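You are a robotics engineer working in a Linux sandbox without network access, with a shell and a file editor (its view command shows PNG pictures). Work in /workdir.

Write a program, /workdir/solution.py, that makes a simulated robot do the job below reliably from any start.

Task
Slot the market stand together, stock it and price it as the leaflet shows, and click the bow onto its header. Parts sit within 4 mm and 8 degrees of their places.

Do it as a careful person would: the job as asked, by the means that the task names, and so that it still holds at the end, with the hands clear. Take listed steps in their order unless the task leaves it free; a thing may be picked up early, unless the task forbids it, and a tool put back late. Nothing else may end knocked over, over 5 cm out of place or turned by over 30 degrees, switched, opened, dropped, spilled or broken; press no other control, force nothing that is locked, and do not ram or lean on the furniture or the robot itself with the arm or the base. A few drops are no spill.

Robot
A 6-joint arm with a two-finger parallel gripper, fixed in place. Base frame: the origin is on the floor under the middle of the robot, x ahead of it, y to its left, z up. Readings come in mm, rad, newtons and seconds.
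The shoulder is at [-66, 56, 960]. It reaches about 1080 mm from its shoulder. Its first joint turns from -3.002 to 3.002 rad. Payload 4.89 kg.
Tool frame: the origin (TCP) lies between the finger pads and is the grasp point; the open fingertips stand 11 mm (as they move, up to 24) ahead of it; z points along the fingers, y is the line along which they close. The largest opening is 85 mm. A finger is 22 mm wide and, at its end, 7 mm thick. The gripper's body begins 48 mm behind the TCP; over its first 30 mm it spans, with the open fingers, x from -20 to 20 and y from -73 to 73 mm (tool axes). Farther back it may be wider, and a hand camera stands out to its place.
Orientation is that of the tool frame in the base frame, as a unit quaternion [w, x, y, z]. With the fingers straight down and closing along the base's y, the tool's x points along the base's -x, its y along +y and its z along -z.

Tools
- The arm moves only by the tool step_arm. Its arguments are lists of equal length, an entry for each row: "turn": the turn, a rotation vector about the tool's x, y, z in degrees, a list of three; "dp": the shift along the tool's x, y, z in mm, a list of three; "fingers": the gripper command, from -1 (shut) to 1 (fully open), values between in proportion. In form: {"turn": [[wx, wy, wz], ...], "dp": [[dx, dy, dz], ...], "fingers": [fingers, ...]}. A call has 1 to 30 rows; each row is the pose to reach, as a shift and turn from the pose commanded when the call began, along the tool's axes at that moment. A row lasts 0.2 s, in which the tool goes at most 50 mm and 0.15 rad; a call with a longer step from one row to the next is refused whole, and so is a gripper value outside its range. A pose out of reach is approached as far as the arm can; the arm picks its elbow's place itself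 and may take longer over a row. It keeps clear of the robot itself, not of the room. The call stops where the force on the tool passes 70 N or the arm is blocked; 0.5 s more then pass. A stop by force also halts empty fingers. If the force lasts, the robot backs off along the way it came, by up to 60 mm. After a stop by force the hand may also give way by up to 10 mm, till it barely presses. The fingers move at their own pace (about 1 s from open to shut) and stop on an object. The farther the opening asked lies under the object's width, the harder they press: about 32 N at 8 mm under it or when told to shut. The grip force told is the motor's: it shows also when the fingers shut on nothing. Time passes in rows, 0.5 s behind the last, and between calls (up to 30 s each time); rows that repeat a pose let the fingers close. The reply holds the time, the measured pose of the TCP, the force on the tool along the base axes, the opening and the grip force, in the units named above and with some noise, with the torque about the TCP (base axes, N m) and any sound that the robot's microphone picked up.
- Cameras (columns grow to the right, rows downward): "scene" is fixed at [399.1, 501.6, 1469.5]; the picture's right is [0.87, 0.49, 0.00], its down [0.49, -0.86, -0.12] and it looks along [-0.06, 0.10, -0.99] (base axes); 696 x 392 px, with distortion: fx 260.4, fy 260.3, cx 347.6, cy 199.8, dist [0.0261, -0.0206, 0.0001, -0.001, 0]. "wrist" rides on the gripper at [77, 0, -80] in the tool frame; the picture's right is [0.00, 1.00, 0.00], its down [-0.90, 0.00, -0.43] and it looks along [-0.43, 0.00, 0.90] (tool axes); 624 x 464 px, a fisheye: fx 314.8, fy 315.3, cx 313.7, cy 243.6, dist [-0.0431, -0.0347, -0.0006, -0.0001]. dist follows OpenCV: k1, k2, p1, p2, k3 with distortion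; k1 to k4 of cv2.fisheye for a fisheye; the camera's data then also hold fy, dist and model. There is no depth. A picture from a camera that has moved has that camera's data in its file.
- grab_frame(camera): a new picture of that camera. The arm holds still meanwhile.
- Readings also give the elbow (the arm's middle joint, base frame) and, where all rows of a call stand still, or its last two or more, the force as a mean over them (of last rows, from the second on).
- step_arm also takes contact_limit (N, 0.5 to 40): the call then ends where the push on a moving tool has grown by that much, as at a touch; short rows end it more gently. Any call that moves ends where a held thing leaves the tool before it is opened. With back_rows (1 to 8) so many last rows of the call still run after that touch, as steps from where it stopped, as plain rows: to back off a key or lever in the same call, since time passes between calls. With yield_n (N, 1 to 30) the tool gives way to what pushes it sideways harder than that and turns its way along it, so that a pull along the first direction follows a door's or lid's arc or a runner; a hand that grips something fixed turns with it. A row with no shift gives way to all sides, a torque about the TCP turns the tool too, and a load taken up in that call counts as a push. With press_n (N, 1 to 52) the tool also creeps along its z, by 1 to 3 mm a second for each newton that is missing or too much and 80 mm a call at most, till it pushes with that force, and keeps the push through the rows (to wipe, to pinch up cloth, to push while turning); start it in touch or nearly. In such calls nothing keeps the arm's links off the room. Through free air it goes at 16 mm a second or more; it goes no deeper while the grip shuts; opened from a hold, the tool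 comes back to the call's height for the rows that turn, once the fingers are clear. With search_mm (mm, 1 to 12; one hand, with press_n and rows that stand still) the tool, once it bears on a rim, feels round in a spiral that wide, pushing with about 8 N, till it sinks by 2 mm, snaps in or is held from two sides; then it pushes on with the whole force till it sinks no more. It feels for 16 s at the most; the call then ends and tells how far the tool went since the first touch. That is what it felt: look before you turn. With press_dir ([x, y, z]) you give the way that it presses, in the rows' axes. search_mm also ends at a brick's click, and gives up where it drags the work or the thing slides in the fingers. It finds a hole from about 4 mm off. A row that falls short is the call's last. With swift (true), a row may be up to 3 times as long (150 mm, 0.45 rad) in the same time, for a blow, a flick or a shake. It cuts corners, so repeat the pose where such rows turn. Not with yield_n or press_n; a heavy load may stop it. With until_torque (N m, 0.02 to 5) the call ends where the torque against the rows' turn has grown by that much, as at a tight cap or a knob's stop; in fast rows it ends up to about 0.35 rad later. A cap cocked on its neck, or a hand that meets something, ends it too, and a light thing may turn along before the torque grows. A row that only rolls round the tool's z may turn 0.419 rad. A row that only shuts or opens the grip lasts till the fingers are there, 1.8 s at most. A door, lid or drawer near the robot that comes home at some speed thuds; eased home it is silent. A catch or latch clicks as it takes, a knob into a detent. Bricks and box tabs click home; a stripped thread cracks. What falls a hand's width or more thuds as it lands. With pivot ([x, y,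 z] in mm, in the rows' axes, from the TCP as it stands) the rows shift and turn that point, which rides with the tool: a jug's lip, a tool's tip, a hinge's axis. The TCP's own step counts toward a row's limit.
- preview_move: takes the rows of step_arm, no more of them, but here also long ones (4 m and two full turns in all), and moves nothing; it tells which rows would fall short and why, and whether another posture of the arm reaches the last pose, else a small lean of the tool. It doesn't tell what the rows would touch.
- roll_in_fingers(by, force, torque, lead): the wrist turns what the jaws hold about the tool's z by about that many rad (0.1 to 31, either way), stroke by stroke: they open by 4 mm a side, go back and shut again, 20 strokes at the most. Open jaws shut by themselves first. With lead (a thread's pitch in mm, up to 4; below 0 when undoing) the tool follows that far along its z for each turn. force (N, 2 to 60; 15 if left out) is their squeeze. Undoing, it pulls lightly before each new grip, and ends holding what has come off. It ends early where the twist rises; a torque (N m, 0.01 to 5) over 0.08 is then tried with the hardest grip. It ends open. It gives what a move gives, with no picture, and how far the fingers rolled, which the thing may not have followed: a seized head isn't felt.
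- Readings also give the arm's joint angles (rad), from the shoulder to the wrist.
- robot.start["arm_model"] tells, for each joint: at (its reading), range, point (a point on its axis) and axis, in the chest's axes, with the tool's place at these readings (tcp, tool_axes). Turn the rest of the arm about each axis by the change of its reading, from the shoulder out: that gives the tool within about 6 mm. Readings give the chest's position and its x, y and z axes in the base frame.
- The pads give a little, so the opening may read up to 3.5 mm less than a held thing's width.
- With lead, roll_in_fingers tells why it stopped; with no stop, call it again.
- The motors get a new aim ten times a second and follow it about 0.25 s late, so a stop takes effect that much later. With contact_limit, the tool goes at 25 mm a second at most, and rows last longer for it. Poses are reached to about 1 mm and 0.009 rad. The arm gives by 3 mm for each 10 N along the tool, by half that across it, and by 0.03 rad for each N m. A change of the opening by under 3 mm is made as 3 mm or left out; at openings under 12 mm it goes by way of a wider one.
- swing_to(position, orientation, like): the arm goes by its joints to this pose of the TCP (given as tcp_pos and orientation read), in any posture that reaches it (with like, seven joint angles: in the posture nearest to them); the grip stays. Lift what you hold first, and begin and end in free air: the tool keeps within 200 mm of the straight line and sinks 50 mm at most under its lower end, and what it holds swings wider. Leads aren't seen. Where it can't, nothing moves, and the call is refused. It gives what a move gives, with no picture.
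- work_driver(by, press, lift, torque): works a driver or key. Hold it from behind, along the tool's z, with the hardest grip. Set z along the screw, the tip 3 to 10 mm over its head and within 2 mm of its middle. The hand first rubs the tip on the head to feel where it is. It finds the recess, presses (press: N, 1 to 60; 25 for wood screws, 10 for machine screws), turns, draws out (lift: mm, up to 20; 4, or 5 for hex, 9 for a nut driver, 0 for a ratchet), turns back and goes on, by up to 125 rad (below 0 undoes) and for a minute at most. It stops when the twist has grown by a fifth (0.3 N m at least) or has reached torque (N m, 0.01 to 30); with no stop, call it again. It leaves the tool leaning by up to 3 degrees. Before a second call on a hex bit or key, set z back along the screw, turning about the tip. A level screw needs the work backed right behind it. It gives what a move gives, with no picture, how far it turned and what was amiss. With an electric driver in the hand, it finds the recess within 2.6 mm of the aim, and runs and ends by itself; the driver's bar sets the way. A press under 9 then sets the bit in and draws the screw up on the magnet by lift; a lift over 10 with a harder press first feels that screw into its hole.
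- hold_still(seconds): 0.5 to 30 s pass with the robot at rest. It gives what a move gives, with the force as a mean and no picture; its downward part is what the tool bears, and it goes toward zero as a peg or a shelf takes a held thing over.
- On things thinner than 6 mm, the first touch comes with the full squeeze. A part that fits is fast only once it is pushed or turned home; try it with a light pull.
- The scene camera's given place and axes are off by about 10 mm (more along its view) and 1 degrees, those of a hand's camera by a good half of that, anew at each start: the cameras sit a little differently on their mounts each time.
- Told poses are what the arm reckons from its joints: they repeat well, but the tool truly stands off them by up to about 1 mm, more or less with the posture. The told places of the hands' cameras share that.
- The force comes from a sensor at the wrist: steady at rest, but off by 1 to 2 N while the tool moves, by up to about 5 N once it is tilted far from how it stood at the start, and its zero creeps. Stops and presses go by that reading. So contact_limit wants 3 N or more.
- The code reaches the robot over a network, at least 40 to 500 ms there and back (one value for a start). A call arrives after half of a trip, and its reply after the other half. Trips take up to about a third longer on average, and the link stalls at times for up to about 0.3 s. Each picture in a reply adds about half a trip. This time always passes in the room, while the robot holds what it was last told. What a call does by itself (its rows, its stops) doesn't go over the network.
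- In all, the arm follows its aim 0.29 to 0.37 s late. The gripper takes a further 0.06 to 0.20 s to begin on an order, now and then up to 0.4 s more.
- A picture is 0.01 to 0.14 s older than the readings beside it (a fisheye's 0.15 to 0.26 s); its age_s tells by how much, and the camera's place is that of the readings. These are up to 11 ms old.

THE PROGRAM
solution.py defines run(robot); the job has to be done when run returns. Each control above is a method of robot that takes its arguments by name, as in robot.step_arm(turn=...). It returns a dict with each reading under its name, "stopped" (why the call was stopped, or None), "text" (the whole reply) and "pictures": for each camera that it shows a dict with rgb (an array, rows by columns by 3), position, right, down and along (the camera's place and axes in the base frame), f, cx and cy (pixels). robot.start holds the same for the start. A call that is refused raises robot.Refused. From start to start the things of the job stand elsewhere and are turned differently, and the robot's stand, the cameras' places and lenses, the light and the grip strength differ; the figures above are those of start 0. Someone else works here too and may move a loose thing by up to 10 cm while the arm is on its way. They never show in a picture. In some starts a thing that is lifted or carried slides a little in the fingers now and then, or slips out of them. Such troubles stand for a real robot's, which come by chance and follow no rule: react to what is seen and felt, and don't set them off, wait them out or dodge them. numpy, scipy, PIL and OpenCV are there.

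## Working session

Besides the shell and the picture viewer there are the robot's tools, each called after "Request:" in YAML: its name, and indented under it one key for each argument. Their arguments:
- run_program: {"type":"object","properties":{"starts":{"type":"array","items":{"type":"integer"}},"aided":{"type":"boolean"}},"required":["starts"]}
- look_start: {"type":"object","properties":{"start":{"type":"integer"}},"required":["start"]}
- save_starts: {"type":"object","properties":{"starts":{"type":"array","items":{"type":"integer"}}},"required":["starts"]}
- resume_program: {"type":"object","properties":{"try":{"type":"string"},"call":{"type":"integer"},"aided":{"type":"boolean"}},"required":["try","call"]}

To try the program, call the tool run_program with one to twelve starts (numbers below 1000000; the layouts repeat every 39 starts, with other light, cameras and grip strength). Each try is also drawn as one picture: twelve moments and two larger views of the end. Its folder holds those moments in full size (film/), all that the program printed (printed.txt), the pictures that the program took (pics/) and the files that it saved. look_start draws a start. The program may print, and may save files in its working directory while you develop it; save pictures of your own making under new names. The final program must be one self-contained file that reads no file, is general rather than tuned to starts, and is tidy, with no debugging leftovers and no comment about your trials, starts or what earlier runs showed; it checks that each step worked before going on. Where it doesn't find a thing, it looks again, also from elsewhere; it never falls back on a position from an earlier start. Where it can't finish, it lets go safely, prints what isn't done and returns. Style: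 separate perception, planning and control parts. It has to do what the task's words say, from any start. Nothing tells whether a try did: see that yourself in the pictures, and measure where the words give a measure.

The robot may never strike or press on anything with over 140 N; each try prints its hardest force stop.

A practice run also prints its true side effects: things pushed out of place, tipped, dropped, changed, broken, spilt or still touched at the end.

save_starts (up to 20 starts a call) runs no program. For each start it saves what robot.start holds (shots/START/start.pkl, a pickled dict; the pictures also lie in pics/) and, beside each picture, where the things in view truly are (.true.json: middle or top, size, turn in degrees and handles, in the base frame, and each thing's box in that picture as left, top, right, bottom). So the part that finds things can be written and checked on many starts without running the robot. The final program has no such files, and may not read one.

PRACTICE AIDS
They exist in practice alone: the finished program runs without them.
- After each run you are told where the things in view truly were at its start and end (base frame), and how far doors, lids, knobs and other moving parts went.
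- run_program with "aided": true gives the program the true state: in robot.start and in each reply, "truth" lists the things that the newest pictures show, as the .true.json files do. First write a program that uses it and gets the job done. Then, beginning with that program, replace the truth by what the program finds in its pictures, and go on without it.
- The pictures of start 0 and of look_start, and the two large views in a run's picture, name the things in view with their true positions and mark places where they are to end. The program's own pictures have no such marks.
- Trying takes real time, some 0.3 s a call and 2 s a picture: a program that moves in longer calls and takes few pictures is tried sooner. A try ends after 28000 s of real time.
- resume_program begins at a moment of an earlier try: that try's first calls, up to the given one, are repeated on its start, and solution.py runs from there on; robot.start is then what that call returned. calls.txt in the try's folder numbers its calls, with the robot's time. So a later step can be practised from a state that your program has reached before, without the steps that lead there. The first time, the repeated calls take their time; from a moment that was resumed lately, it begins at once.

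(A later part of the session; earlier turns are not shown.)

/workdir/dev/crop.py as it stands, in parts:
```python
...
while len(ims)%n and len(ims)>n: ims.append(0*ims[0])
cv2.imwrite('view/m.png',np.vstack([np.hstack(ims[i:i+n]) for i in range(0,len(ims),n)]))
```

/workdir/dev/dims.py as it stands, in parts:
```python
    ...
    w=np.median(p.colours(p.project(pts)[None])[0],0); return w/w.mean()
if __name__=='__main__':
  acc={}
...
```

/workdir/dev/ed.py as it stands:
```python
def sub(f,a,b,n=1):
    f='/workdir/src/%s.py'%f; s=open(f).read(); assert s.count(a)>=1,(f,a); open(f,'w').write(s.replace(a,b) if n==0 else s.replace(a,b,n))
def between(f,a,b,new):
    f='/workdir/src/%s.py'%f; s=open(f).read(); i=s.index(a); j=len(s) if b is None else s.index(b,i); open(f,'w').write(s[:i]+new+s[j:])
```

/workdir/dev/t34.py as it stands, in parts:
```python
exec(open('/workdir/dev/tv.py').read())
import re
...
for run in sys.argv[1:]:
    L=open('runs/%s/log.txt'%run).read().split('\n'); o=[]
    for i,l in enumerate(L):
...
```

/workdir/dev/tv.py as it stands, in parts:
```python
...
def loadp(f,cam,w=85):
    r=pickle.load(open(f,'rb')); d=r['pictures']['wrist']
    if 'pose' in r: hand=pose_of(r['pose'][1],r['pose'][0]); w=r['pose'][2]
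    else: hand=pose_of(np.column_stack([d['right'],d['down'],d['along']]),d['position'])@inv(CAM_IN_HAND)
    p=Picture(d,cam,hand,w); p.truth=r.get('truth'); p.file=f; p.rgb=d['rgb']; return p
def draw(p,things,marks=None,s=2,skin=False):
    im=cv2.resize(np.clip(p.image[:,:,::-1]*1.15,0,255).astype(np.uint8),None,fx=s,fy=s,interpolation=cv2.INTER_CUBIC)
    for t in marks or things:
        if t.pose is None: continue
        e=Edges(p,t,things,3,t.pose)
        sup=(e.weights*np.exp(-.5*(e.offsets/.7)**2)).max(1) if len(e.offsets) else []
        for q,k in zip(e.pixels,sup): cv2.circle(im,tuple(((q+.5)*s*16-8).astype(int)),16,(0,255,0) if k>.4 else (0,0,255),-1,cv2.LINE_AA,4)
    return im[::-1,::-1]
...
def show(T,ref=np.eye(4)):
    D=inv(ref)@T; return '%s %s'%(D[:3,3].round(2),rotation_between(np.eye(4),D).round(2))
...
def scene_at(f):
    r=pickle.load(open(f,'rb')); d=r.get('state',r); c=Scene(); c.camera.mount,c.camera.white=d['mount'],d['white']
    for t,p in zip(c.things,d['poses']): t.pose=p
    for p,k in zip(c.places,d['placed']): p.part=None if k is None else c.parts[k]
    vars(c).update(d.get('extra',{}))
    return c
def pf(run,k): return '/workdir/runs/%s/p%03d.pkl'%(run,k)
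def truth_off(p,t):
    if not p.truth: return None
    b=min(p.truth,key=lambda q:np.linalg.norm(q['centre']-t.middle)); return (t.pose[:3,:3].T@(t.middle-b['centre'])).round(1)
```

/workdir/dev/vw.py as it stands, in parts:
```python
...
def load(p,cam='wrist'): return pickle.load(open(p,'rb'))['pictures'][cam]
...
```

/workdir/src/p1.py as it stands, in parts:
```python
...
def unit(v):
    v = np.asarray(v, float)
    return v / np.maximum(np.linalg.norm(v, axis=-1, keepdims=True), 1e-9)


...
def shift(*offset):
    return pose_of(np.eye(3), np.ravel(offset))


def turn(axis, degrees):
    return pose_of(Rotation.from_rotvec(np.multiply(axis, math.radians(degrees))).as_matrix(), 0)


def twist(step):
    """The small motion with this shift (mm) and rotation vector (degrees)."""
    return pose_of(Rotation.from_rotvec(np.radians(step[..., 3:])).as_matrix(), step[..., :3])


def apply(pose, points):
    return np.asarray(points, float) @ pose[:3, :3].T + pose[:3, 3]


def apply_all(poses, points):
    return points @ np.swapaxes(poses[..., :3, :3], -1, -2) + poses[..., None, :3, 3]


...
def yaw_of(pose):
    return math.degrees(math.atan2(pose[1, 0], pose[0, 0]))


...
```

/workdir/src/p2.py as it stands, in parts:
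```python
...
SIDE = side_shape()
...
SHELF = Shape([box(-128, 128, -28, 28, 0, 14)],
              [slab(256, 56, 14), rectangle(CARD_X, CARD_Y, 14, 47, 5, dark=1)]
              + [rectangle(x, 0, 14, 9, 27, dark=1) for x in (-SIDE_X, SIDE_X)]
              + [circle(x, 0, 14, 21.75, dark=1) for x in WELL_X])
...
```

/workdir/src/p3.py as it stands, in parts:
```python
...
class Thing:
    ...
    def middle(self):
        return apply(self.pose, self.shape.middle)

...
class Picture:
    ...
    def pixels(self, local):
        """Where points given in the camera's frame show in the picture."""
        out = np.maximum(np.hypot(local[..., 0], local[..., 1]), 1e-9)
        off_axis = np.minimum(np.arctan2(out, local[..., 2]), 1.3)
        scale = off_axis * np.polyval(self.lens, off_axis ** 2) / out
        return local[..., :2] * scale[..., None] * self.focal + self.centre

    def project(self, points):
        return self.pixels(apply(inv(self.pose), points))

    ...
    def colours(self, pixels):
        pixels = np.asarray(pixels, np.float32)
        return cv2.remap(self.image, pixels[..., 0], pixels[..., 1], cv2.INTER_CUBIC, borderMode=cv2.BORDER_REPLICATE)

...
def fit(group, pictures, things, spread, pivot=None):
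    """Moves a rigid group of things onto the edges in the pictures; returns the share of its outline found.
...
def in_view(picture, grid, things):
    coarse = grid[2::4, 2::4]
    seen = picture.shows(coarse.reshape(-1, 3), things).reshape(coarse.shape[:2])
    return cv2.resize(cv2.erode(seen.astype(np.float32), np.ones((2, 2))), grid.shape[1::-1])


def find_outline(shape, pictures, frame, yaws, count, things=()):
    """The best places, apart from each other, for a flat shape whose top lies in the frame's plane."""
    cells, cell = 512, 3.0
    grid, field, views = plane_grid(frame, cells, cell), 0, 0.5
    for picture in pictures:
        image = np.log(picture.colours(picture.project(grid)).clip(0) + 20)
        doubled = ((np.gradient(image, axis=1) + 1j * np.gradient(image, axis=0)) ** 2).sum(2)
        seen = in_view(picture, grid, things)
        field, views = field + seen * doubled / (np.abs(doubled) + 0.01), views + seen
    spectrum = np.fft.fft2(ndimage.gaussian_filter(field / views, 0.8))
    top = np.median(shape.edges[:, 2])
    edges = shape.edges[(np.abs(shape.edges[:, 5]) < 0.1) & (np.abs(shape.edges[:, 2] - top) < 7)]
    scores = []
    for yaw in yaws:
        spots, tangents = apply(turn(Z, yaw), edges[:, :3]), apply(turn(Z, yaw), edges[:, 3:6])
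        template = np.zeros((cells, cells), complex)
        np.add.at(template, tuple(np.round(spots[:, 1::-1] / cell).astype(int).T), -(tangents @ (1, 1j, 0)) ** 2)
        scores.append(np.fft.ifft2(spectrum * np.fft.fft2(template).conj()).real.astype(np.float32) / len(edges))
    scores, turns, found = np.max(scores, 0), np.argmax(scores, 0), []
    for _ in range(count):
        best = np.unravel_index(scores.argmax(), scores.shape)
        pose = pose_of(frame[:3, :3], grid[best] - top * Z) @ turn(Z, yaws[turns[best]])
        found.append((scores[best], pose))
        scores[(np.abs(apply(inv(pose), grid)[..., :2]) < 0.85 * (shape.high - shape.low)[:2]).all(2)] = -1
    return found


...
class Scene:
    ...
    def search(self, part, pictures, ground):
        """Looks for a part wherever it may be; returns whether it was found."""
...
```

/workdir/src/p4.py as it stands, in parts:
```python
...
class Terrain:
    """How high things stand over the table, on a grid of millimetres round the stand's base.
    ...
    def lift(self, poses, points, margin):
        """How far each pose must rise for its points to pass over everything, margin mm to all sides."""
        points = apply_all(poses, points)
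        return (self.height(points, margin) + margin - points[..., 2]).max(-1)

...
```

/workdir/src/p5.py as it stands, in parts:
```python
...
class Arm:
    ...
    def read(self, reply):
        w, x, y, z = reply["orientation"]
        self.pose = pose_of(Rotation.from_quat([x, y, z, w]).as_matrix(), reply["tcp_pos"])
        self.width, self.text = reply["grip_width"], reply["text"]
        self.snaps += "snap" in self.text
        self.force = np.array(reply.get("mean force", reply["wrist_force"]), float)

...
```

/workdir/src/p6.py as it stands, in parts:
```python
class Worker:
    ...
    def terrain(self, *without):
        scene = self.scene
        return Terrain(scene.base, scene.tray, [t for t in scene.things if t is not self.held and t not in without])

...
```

```bash
cd /workdir && for r in $(ls runs | grep ^039); do echo == $r; awk '/^DROP/{print; n=1} n&&/   pic/{print "    first pic", $2; n=0}' runs/$r/log.txt | paste - - | cut -c1-120; done
```

```text
== 039_start3017
DROP name strip [308.  143.7  66.9] [ 5.6 -0.1 -1.2]	    first pic 47
DROP name strip [307.9 143.5  66.5] [ 5.6 -0.2 -1.2]	    first pic 56
DROP middle shelf [-68.6 -67.2  90.5] [0.2 0.1 0.7]	    first pic 71
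DROP front shelf [-103.1  -41.8  116.7] [0.  0.1 0.8]	    first pic 83
DROP back shelf [-280.3   14.1   44.9] [8.9 0.4 1.1]	    first pic 104
== 039_start3058
DROP name strip [212.7 -12.4 116.4] [ 3.8  0.6 -2. ]	    first pic 25
DROP front shelf [-101.5  -70.9   90.7] [-0.   0.1  1.1]	    first pic 40
DROP back shelf [ -0.3 -64.3 105.1] [-0.2  0.1  0. ]	    first pic 52
DROP middle shelf [-252.6  -17.6  116.5] [9.1 0.  1.4]	    first pic 73
== 039_start3100
DROP name strip [317.3 151.2  66.2] [ 5.7  0.1 -1.4]	    first pic 25
DROP front shelf [-219.6  -86.9   81.8] [ 0.1 -0.1  1. ]	    first pic 39
DROP middle shelf [-189.9  -33.5  116.7] [-0.1 -0.2  0.9]	    first pic 57
DROP back shelf [-206.9  -10.8  116.8] [ 2.  -0.5  1.2]	    first pic 69
== 039_start3141
DROP name strip [260.5  -5.6 102.9] [ 4.8  0.6 -2.1]	    first pic 25
DROP front shelf [ -0.5 -63.2 104.8] [-0.1 -0.1 -0.1]	    first pic 40
DROP back shelf [ -0.7 -64.1 104.7] [0.1 0.1 0.1]	    first pic 52
DROP middle shelf [-89.2 -47.7 117.1] [ 0.8 -0.   1.1]	    first pic 64
== 039_start3183
DROP name strip [269.1 -21.4 102.2] [ 4.7  0.  -7.9]	    first pic 28
DROP middle shelf [-71.2 -58.6 104.6] [ 0.  -0.2 -6.7]	    first pic 43
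DROP front shelf [-233.8  -55.7  104.6] [-0.1 -0.3 -5. ]	    first pic 55
DROP back shelf [-173.3   18.   149.2] [ 6.1 -1.  -3.2]	    first pic 96
== 039_start3224
DROP name strip [225.1   1.5 115.9] [ 4.2  0.5 -0.3]	    first pic 25
DROP middle shelf [-69.8 -71.6  90.8] [-0.  -0.3  1.1]	    first pic 40
DROP back shelf [-136.9  -15.1  118.1] [1.4 0.1 1.7]	    first pic 84
```

```bash
cd /workdir && cat > dev/mm.py <<'E'
exec(open('/workdir/dev/tv.py').read())
# mm.py run:k ... : plain pictures (central part), side by side
ims=[]; S=float(os.environ.get('S',.62)); n=int(os.environ.get('C',5))
for a in sys.argv[1:]:
    run,k=a.split(':'); run=os.path.basename(glob.glob('runs/*'+run.replace('_','_start'))[-1]); r=pickle.load(open(pf(run,int(k)),'rb'))['pictures']['wrist']['rgb'][::-1,::-1,::-1][60:,70:554]
    im=cv2.resize(r,None,fx=S,fy=S,interpolation=cv2.INTER_AREA); cv2.putText(im,a[-8:],(5,18),0,.6,(255,0,0),2); ims.append(im)
while len(ims)%n and len(ims)>n: ims.append(0*ims[0])
cv2.imwrite('view/m.png',np.vstack([np.hstack(ims[i:i+n]) for i in range(0,len(ims),n)]))
E
python dev/mm.py 039_3017:{47,71,83,104} 039_3058:{25,40,52,73} 039_3100:{25,39,57,69} 039_3141:{25,40,52,64} 039_3183:{28,43,55,96} 039_3224:{25,40,84}
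```

```text
(no output)
```

View /workdir/view/m.png

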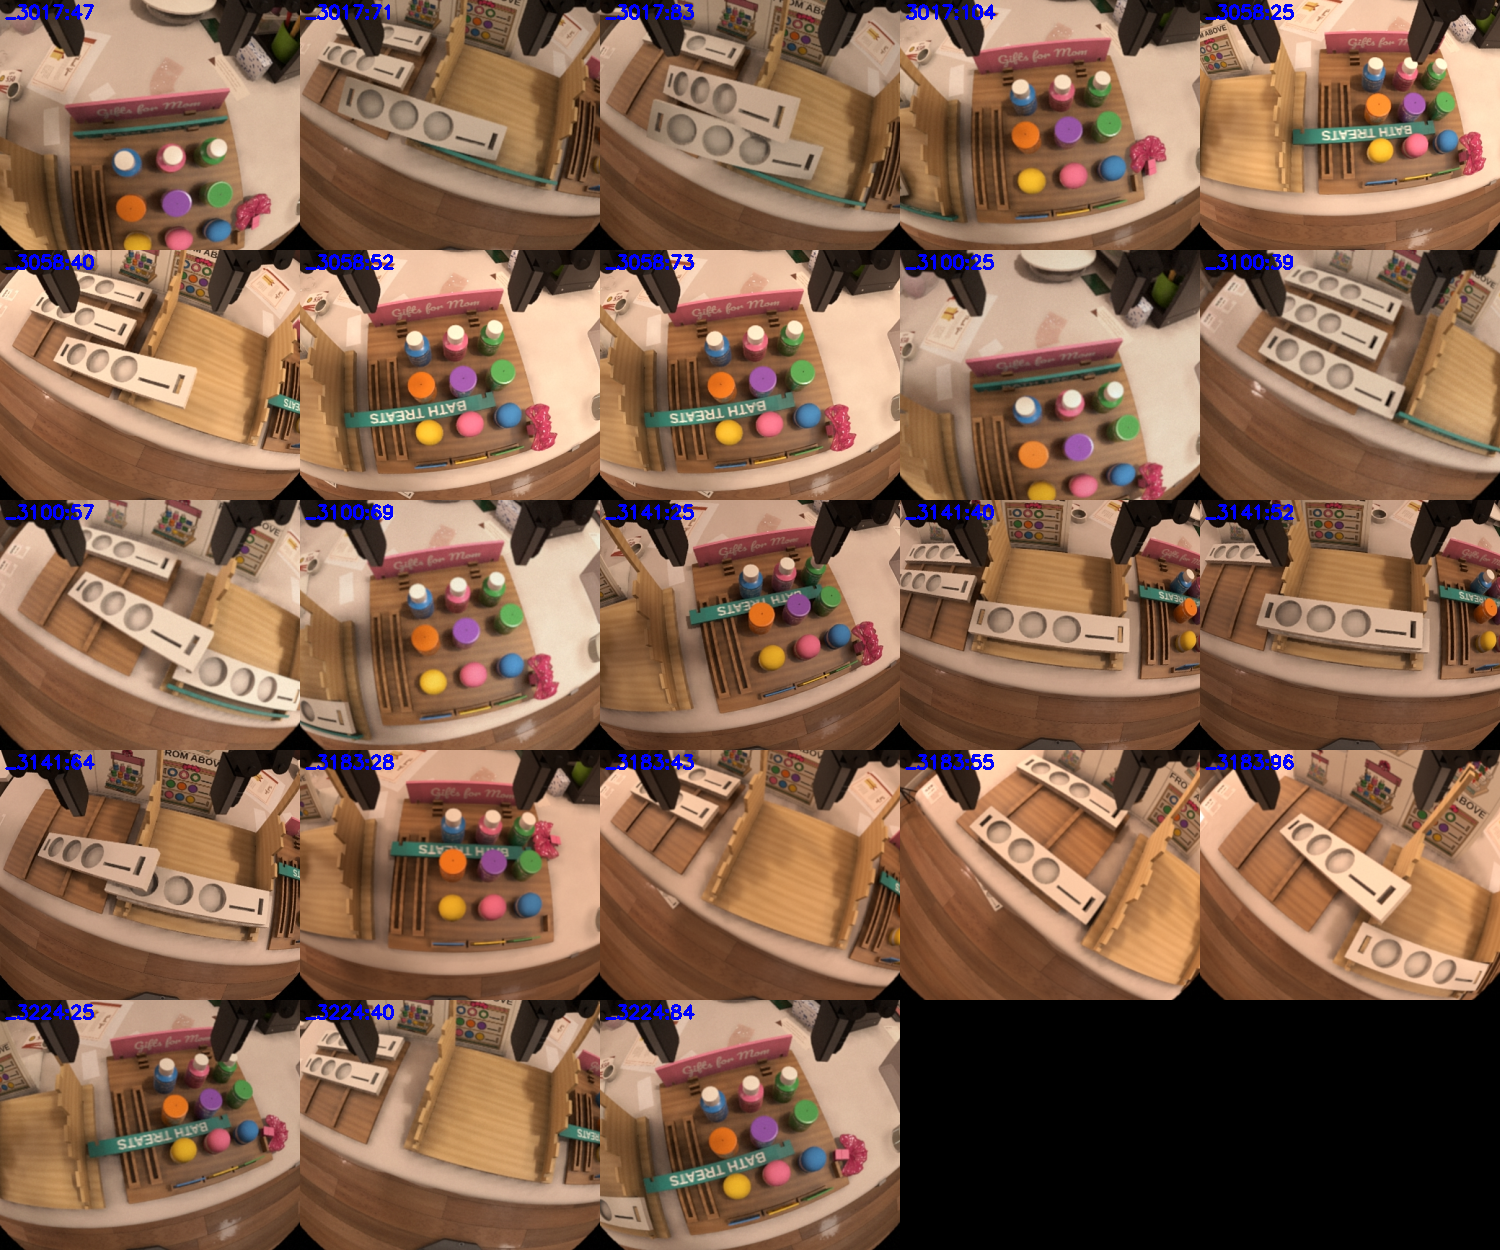

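```bash
cd /workdir && python - <<'E'
exec(open('/workdir/dev/ed.py').read())
sub('p3','''def find_outline(shape''','''def edge_field(image):
    """Each pixel's edge as a complex number: its strength, up to 1, and twice the direction across it."""
    image = np.log(image.clip(0) + 20)
    doubled = ((np.gradient(image, axis=1) + 1j * np.gradient(image, axis=0)) ** 2).sum(2)
    return doubled / (np.abs(doubled) + 0.01)


def find_outline(shape''')
sub('p3','''        image = np.log(picture.colours(picture.project(grid)).clip(0) + 20)
        doubled = ((np.gradient(image, axis=1) + 1j * np.gradient(image, axis=0)) ** 2).sum(2)
        seen = in_view(picture, grid, things)
        field, views = field + seen * doubled / (np.abs(doubled) + 0.01), views + seen
''','''        seen = in_view(picture, grid, things)
        field, views = field + seen * edge_field(picture.colours(picture.project(grid))), views + seen
''')
E
cat > dev/n1.py <<'E'
def lookup(image, pixels):
    at = pixels.round().astype(int)
    return image[at[..., 1].clip(0, len(image) - 1), at[..., 0].clip(0, len(image.T) - 1)]


def climb(shape, poses, score, spreads, free=1):
    """Improves each pose by random steps about the shape's middle, which move its ends by about these spreads."""
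    random, half = np.random.default_rng(0), shape.high - shape.middle
    scale = free * np.r_[1, 1, 1, np.degrees(1 / np.hypot(np.roll(half, 1), np.roll(half, 2)))]
    for spread in spreads:
        steps = np.vstack([np.zeros(6), spread * scale * random.standard_normal((11, 6))])
        trials = poses[:, None] @ (shift(shape.middle) @ twist(steps) @ shift(-shape.middle))
        poses = trials[np.arange(len(poses)), score(trials).argmax(1)]
    return poses


def distinct(shape, poses, scores, count, gap):
    """The best poses that differ from each other."""
    scores, chosen = scores.copy(), []
    for _ in range(count):
        chosen.append(poses[scores.argmax()])
        scores[np.abs(apply_all(poses - chosen[-1], shape.spots[:8])).max((1, 2)) < gap] = -np.inf
    return np.array(chosen)


def landings(shape, last, terrain, count=4000):
    random = np.random.default_rng(0)
    tips = np.array([turn(X, tip) for tip in ((0,) if shape is SHELF else (0, 90, -90))]) if shape is not SIDE else np.array([turn(Y, tip) for tip in (0, 90, -90)])
    strays = twist(random.standard_normal((count, 6)) * (45, 35, 0, 0, 0, 18))
    poses = shift(apply(last, shape.middle)) @ turn(Z, yaw_of(last)) @ strays @ random.choice(tips, count) @ shift(-shape.middle)

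    def resting(poses):
        poses = poses.copy()
        poses[..., 2, 3] += terrain.lift(poses, shape.spots, 0)
        return poses

    return resting(climb(shape, poses, lambda trials: -resting(trials)[..., 2, :] @ np.r_[shape.middle, 1], (25, 15, 10, 6), np.array([0, 0, 0, 1, 1, 1])))


def edge_votes(shape, pictures, blur):
    fields = [ndimage.gaussian_filter(edge_field(picture.image), blur) for picture in pictures]
    samples = shape.edges[::1 + len(shape.edges) // 90]

    def votes(poses):
        total = 0
        for picture, field in zip(pictures, fields):
            at, ahead = (picture.project(apply_all(poses, samples[:, :3] + k * samples[:, 3:6])) for k in (0, 1))
            total -= ((unit(ahead - at) @ (1, -1j)) ** 2 * lookup(field, at)).real.mean(-1)
        return total
    return votes
E
cat > dev/t35.py <<'E'
exec(open('/workdir/dev/tv.py').read()); exec(open('/workdir/dev/n1.py').read())
import re
note=lambda *a:None
def cases(runs,pat):
    for run in runs:
        L=open('runs/%s/log.txt'%run).read().split('\n')
        for i,l in enumerate(L):
            m=re.match(r'DROP ([a-z ]+) \[',l)
            if m and re.search(pat,m[1]):
                ks=[int(x.split()[1]) for x in L[i:i+400] if x.startswith('   pic')][:40]
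                for k in ks:
                    c=scene_at(pf(run,k)); t=next(t for t in c.parts if t.name==m[1]); p=loadp(pf(run,k),c.camera)
                    if t.pose is None: break
                    q=p.project(np.r_[t.middle[:2],790])
                    if np.linalg.norm(q-p.centre)<110: yield run,k,c,t,[loadp(pf(run,j),c.camera) for j in range(k,k+3)]; break
if __name__=='__main__':
  ims=[]
  for run,k,c,t,P in cases(sys.argv[2:],sys.argv[1]):
    t0=time.time(); last=t.pose; t.pose=None; T=Terrain(c.base,c.tray,c.things); sh=t.shape
    poses=landings(sh,last,T); t1=time.time()
    coarse,fine=edge_votes(sh,P,3),edge_votes(sh,P,1.5)
    poses=distinct(sh,poses,coarse(poses),250,8)
    poses=climb(sh,poses,coarse,(8,6,5,4,3)); poses=distinct(sh,poses,coarse(poses),80,6)
    poses=climb(sh,poses,fine,(4,3,3,2,2,1.5,1.5,1)); poses=distinct(sh,poses,fine(poses),10,8); t2=time.time()
    R=[]
    for t.pose in poses:
        s=fit([t],P,c.things,(4,4,4,6,3,2))
        if all(x is t or x.pose is None or x.shape is not sh or np.linalg.norm(x.middle-t.middle)>9 for x in c.parts): R.append((s,t.pose))
    s,t.pose=max(R,key=lambda r:r[0])
    print(run[4:],k,t.name,'%.2f'%s,(np.array([r[0] for r in R])*100).astype(int),truth_off(P[0],t),show(t.pose,c.base.pose),'%.1f %.1f %.1f'%(t1-t0,t2-t1,time.time()-t2),flush=True)
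    im=draw(P[0],c.things,[t],.62)[37:,43:343].copy(); cv2.putText(im,'%s:%d'%(run[-4:],k),(5,18),0,.6,(255,0,0),2); ims.append(im)
  n=5
  while len(ims)%n and len(ims)>n: ims.append(0*ims[0])
  cv2.imwrite('view/m.png',np.vstack([np.hstack(ims[i:i+n]) for i in range(0,len(ims),n)]))
E
timeout 570 python dev/t35.py shelf $(ls runs | grep ^039) 036_start1502 034_start1442 2>&1 | cut -c1-220
```

```text
start3017 71 middle shelf 0.83 [83 75 82 40 83 81 82 81 82 32] [-0.5  0.6 -0.4] [-114.23  -76.41   59.71] [22.05 15.04  4.22] 0.9 1.3 0.9
start3017 83 front shelf 0.78 [77 75 73 77 54 77 33 24 26 72] [-1.1  0.2 -0.6] [-113.6   -76.68   59.6 ] [23.5  15.41  7.25] 0.8 1.2 0.9
start3017 107 back shelf 0.70 [49 49 49 68 66 68 65 69 48 66] [-0.7  0.  -0.3] [-182.46  -38.97   61.03] [  2.98 -24.64  16.23] 0.9 1.1 0.8
start3058 40 front shelf 0.88 [87 86 87 87 87 87 86 87 86 87] [0.3 0.3 0.4] [-156.4   -76.35   46.83] [  0.12 -17.79   0.58] 0.8 1.2 1.0
start3058 56 back shelf 0.50 [47 37 47 41 48 49 48 48 49 14] [ 15.3  39.4 110.5] [  10.55 -108.06   35.48] [97.53 -4.56  3.19] 0.8 1.1 0.7
start3058 76 middle shelf 0.90 [53 53 54 50 90 47 88 40 50 89] [ 0.2 -0.1 -0.6] [-268.26   27.     15.36] [ 0.62 -0.16 -1.75] 0.8 1.1 0.8
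start3100 39 front shelf 0.85 [84 83 84 84 84 83 81 82 83] [-0.7  0.2  0.5] [-260.85  -91.02   17.54] [ 0.25 -0.57  1.29] 0.8 1.1 1.0
start3100 57 middle shelf 0.83 [82 82 82 82 82 82 81 24 80] [-0.1  0.1  0.6] [-226.41  -30.97   47.84] [  1.42 -17.68  -9.56] 0.8 1.2 1.0
start3100 72 back shelf 0.80 [80 42 77 72 79 41 78 39 36 72] [-0.2  0.5  0.3] [-219.98  -71.36   39.44] [  0.19 -14.22   3.  ] 0.8 1.1 0.8
start3141 40 front shelf 0.88 [88 87 87 87 87 87 87 87 87 87] [ 0.1  0.7 -0.4] [  0.19 -64.35  48.64] [ 0.06 -0.02 -0.03] 0.8 1.2 1.0
start3141 52 back shelf 0.87 [86 86 85 86 86 86 83 86 85 86] [ 0.6  0.9 -0.1] [-16.98 -61.78  62.91] [-0.13 -0.   -0.18] 0.8 1.2 1.0
start3141 64 middle shelf 0.86 [86 85 69 69 68 29 34 41 42 25] [0.5 0.2 0.2] [-201.09  -40.5    54.88] [  0.78 -21.19  -5.14] 0.8 1.2 0.9
start3183 43 middle shelf 0.29 [23 22 23 29 23 22 19 20 21 21] [ 53.4   0.3 148.3] [  35.39 -144.28   29.08] [ 86.15 -16.53   6.87] 0.8 1.2 0.9
start3183 55 front shelf 0.85 [84 84 84 84 83 84 84 84 83 83] [ 0.3 -0.4 -1.4] [-271.68  -44.58   14.59] [ 1.3   5.74 -5.48] 0.8 1.2 1.0
start3183 96 back shelf 0.83 [82 82 82 82 82 78 82 29 82 28] [-0.2 -0.3 -2.4] [-210.15   31.04   52.14] [ -2.81 -20.87 -17.36] 0.8 1.2 1.0
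start3224 40 middle shelf 0.26 [23 23 25 14 13 10 10  9 15  8] [-21.6  32.  111.4] [ -20.96 -105.53   36.57] [92.4  -0.3  -0.18] 0.8 1.1 0.9
start3224 88 back shelf 0.85 [85 83 84 83 78 84 78 78 72] [-0.1 -0.5  0.3] [-207.04  -24.71   51.62] [  2.25 -19.24 -12.9 ] 0.8 1.1 0.8
start1502 33 middle shelf 0.86 [86 85 85 85 85 84 86 85] [-0.5  0.3  0.2] [-271.98  -93.26   14.26] [-0.09  5.65  0.87] 0.8 1.1 1.0
```

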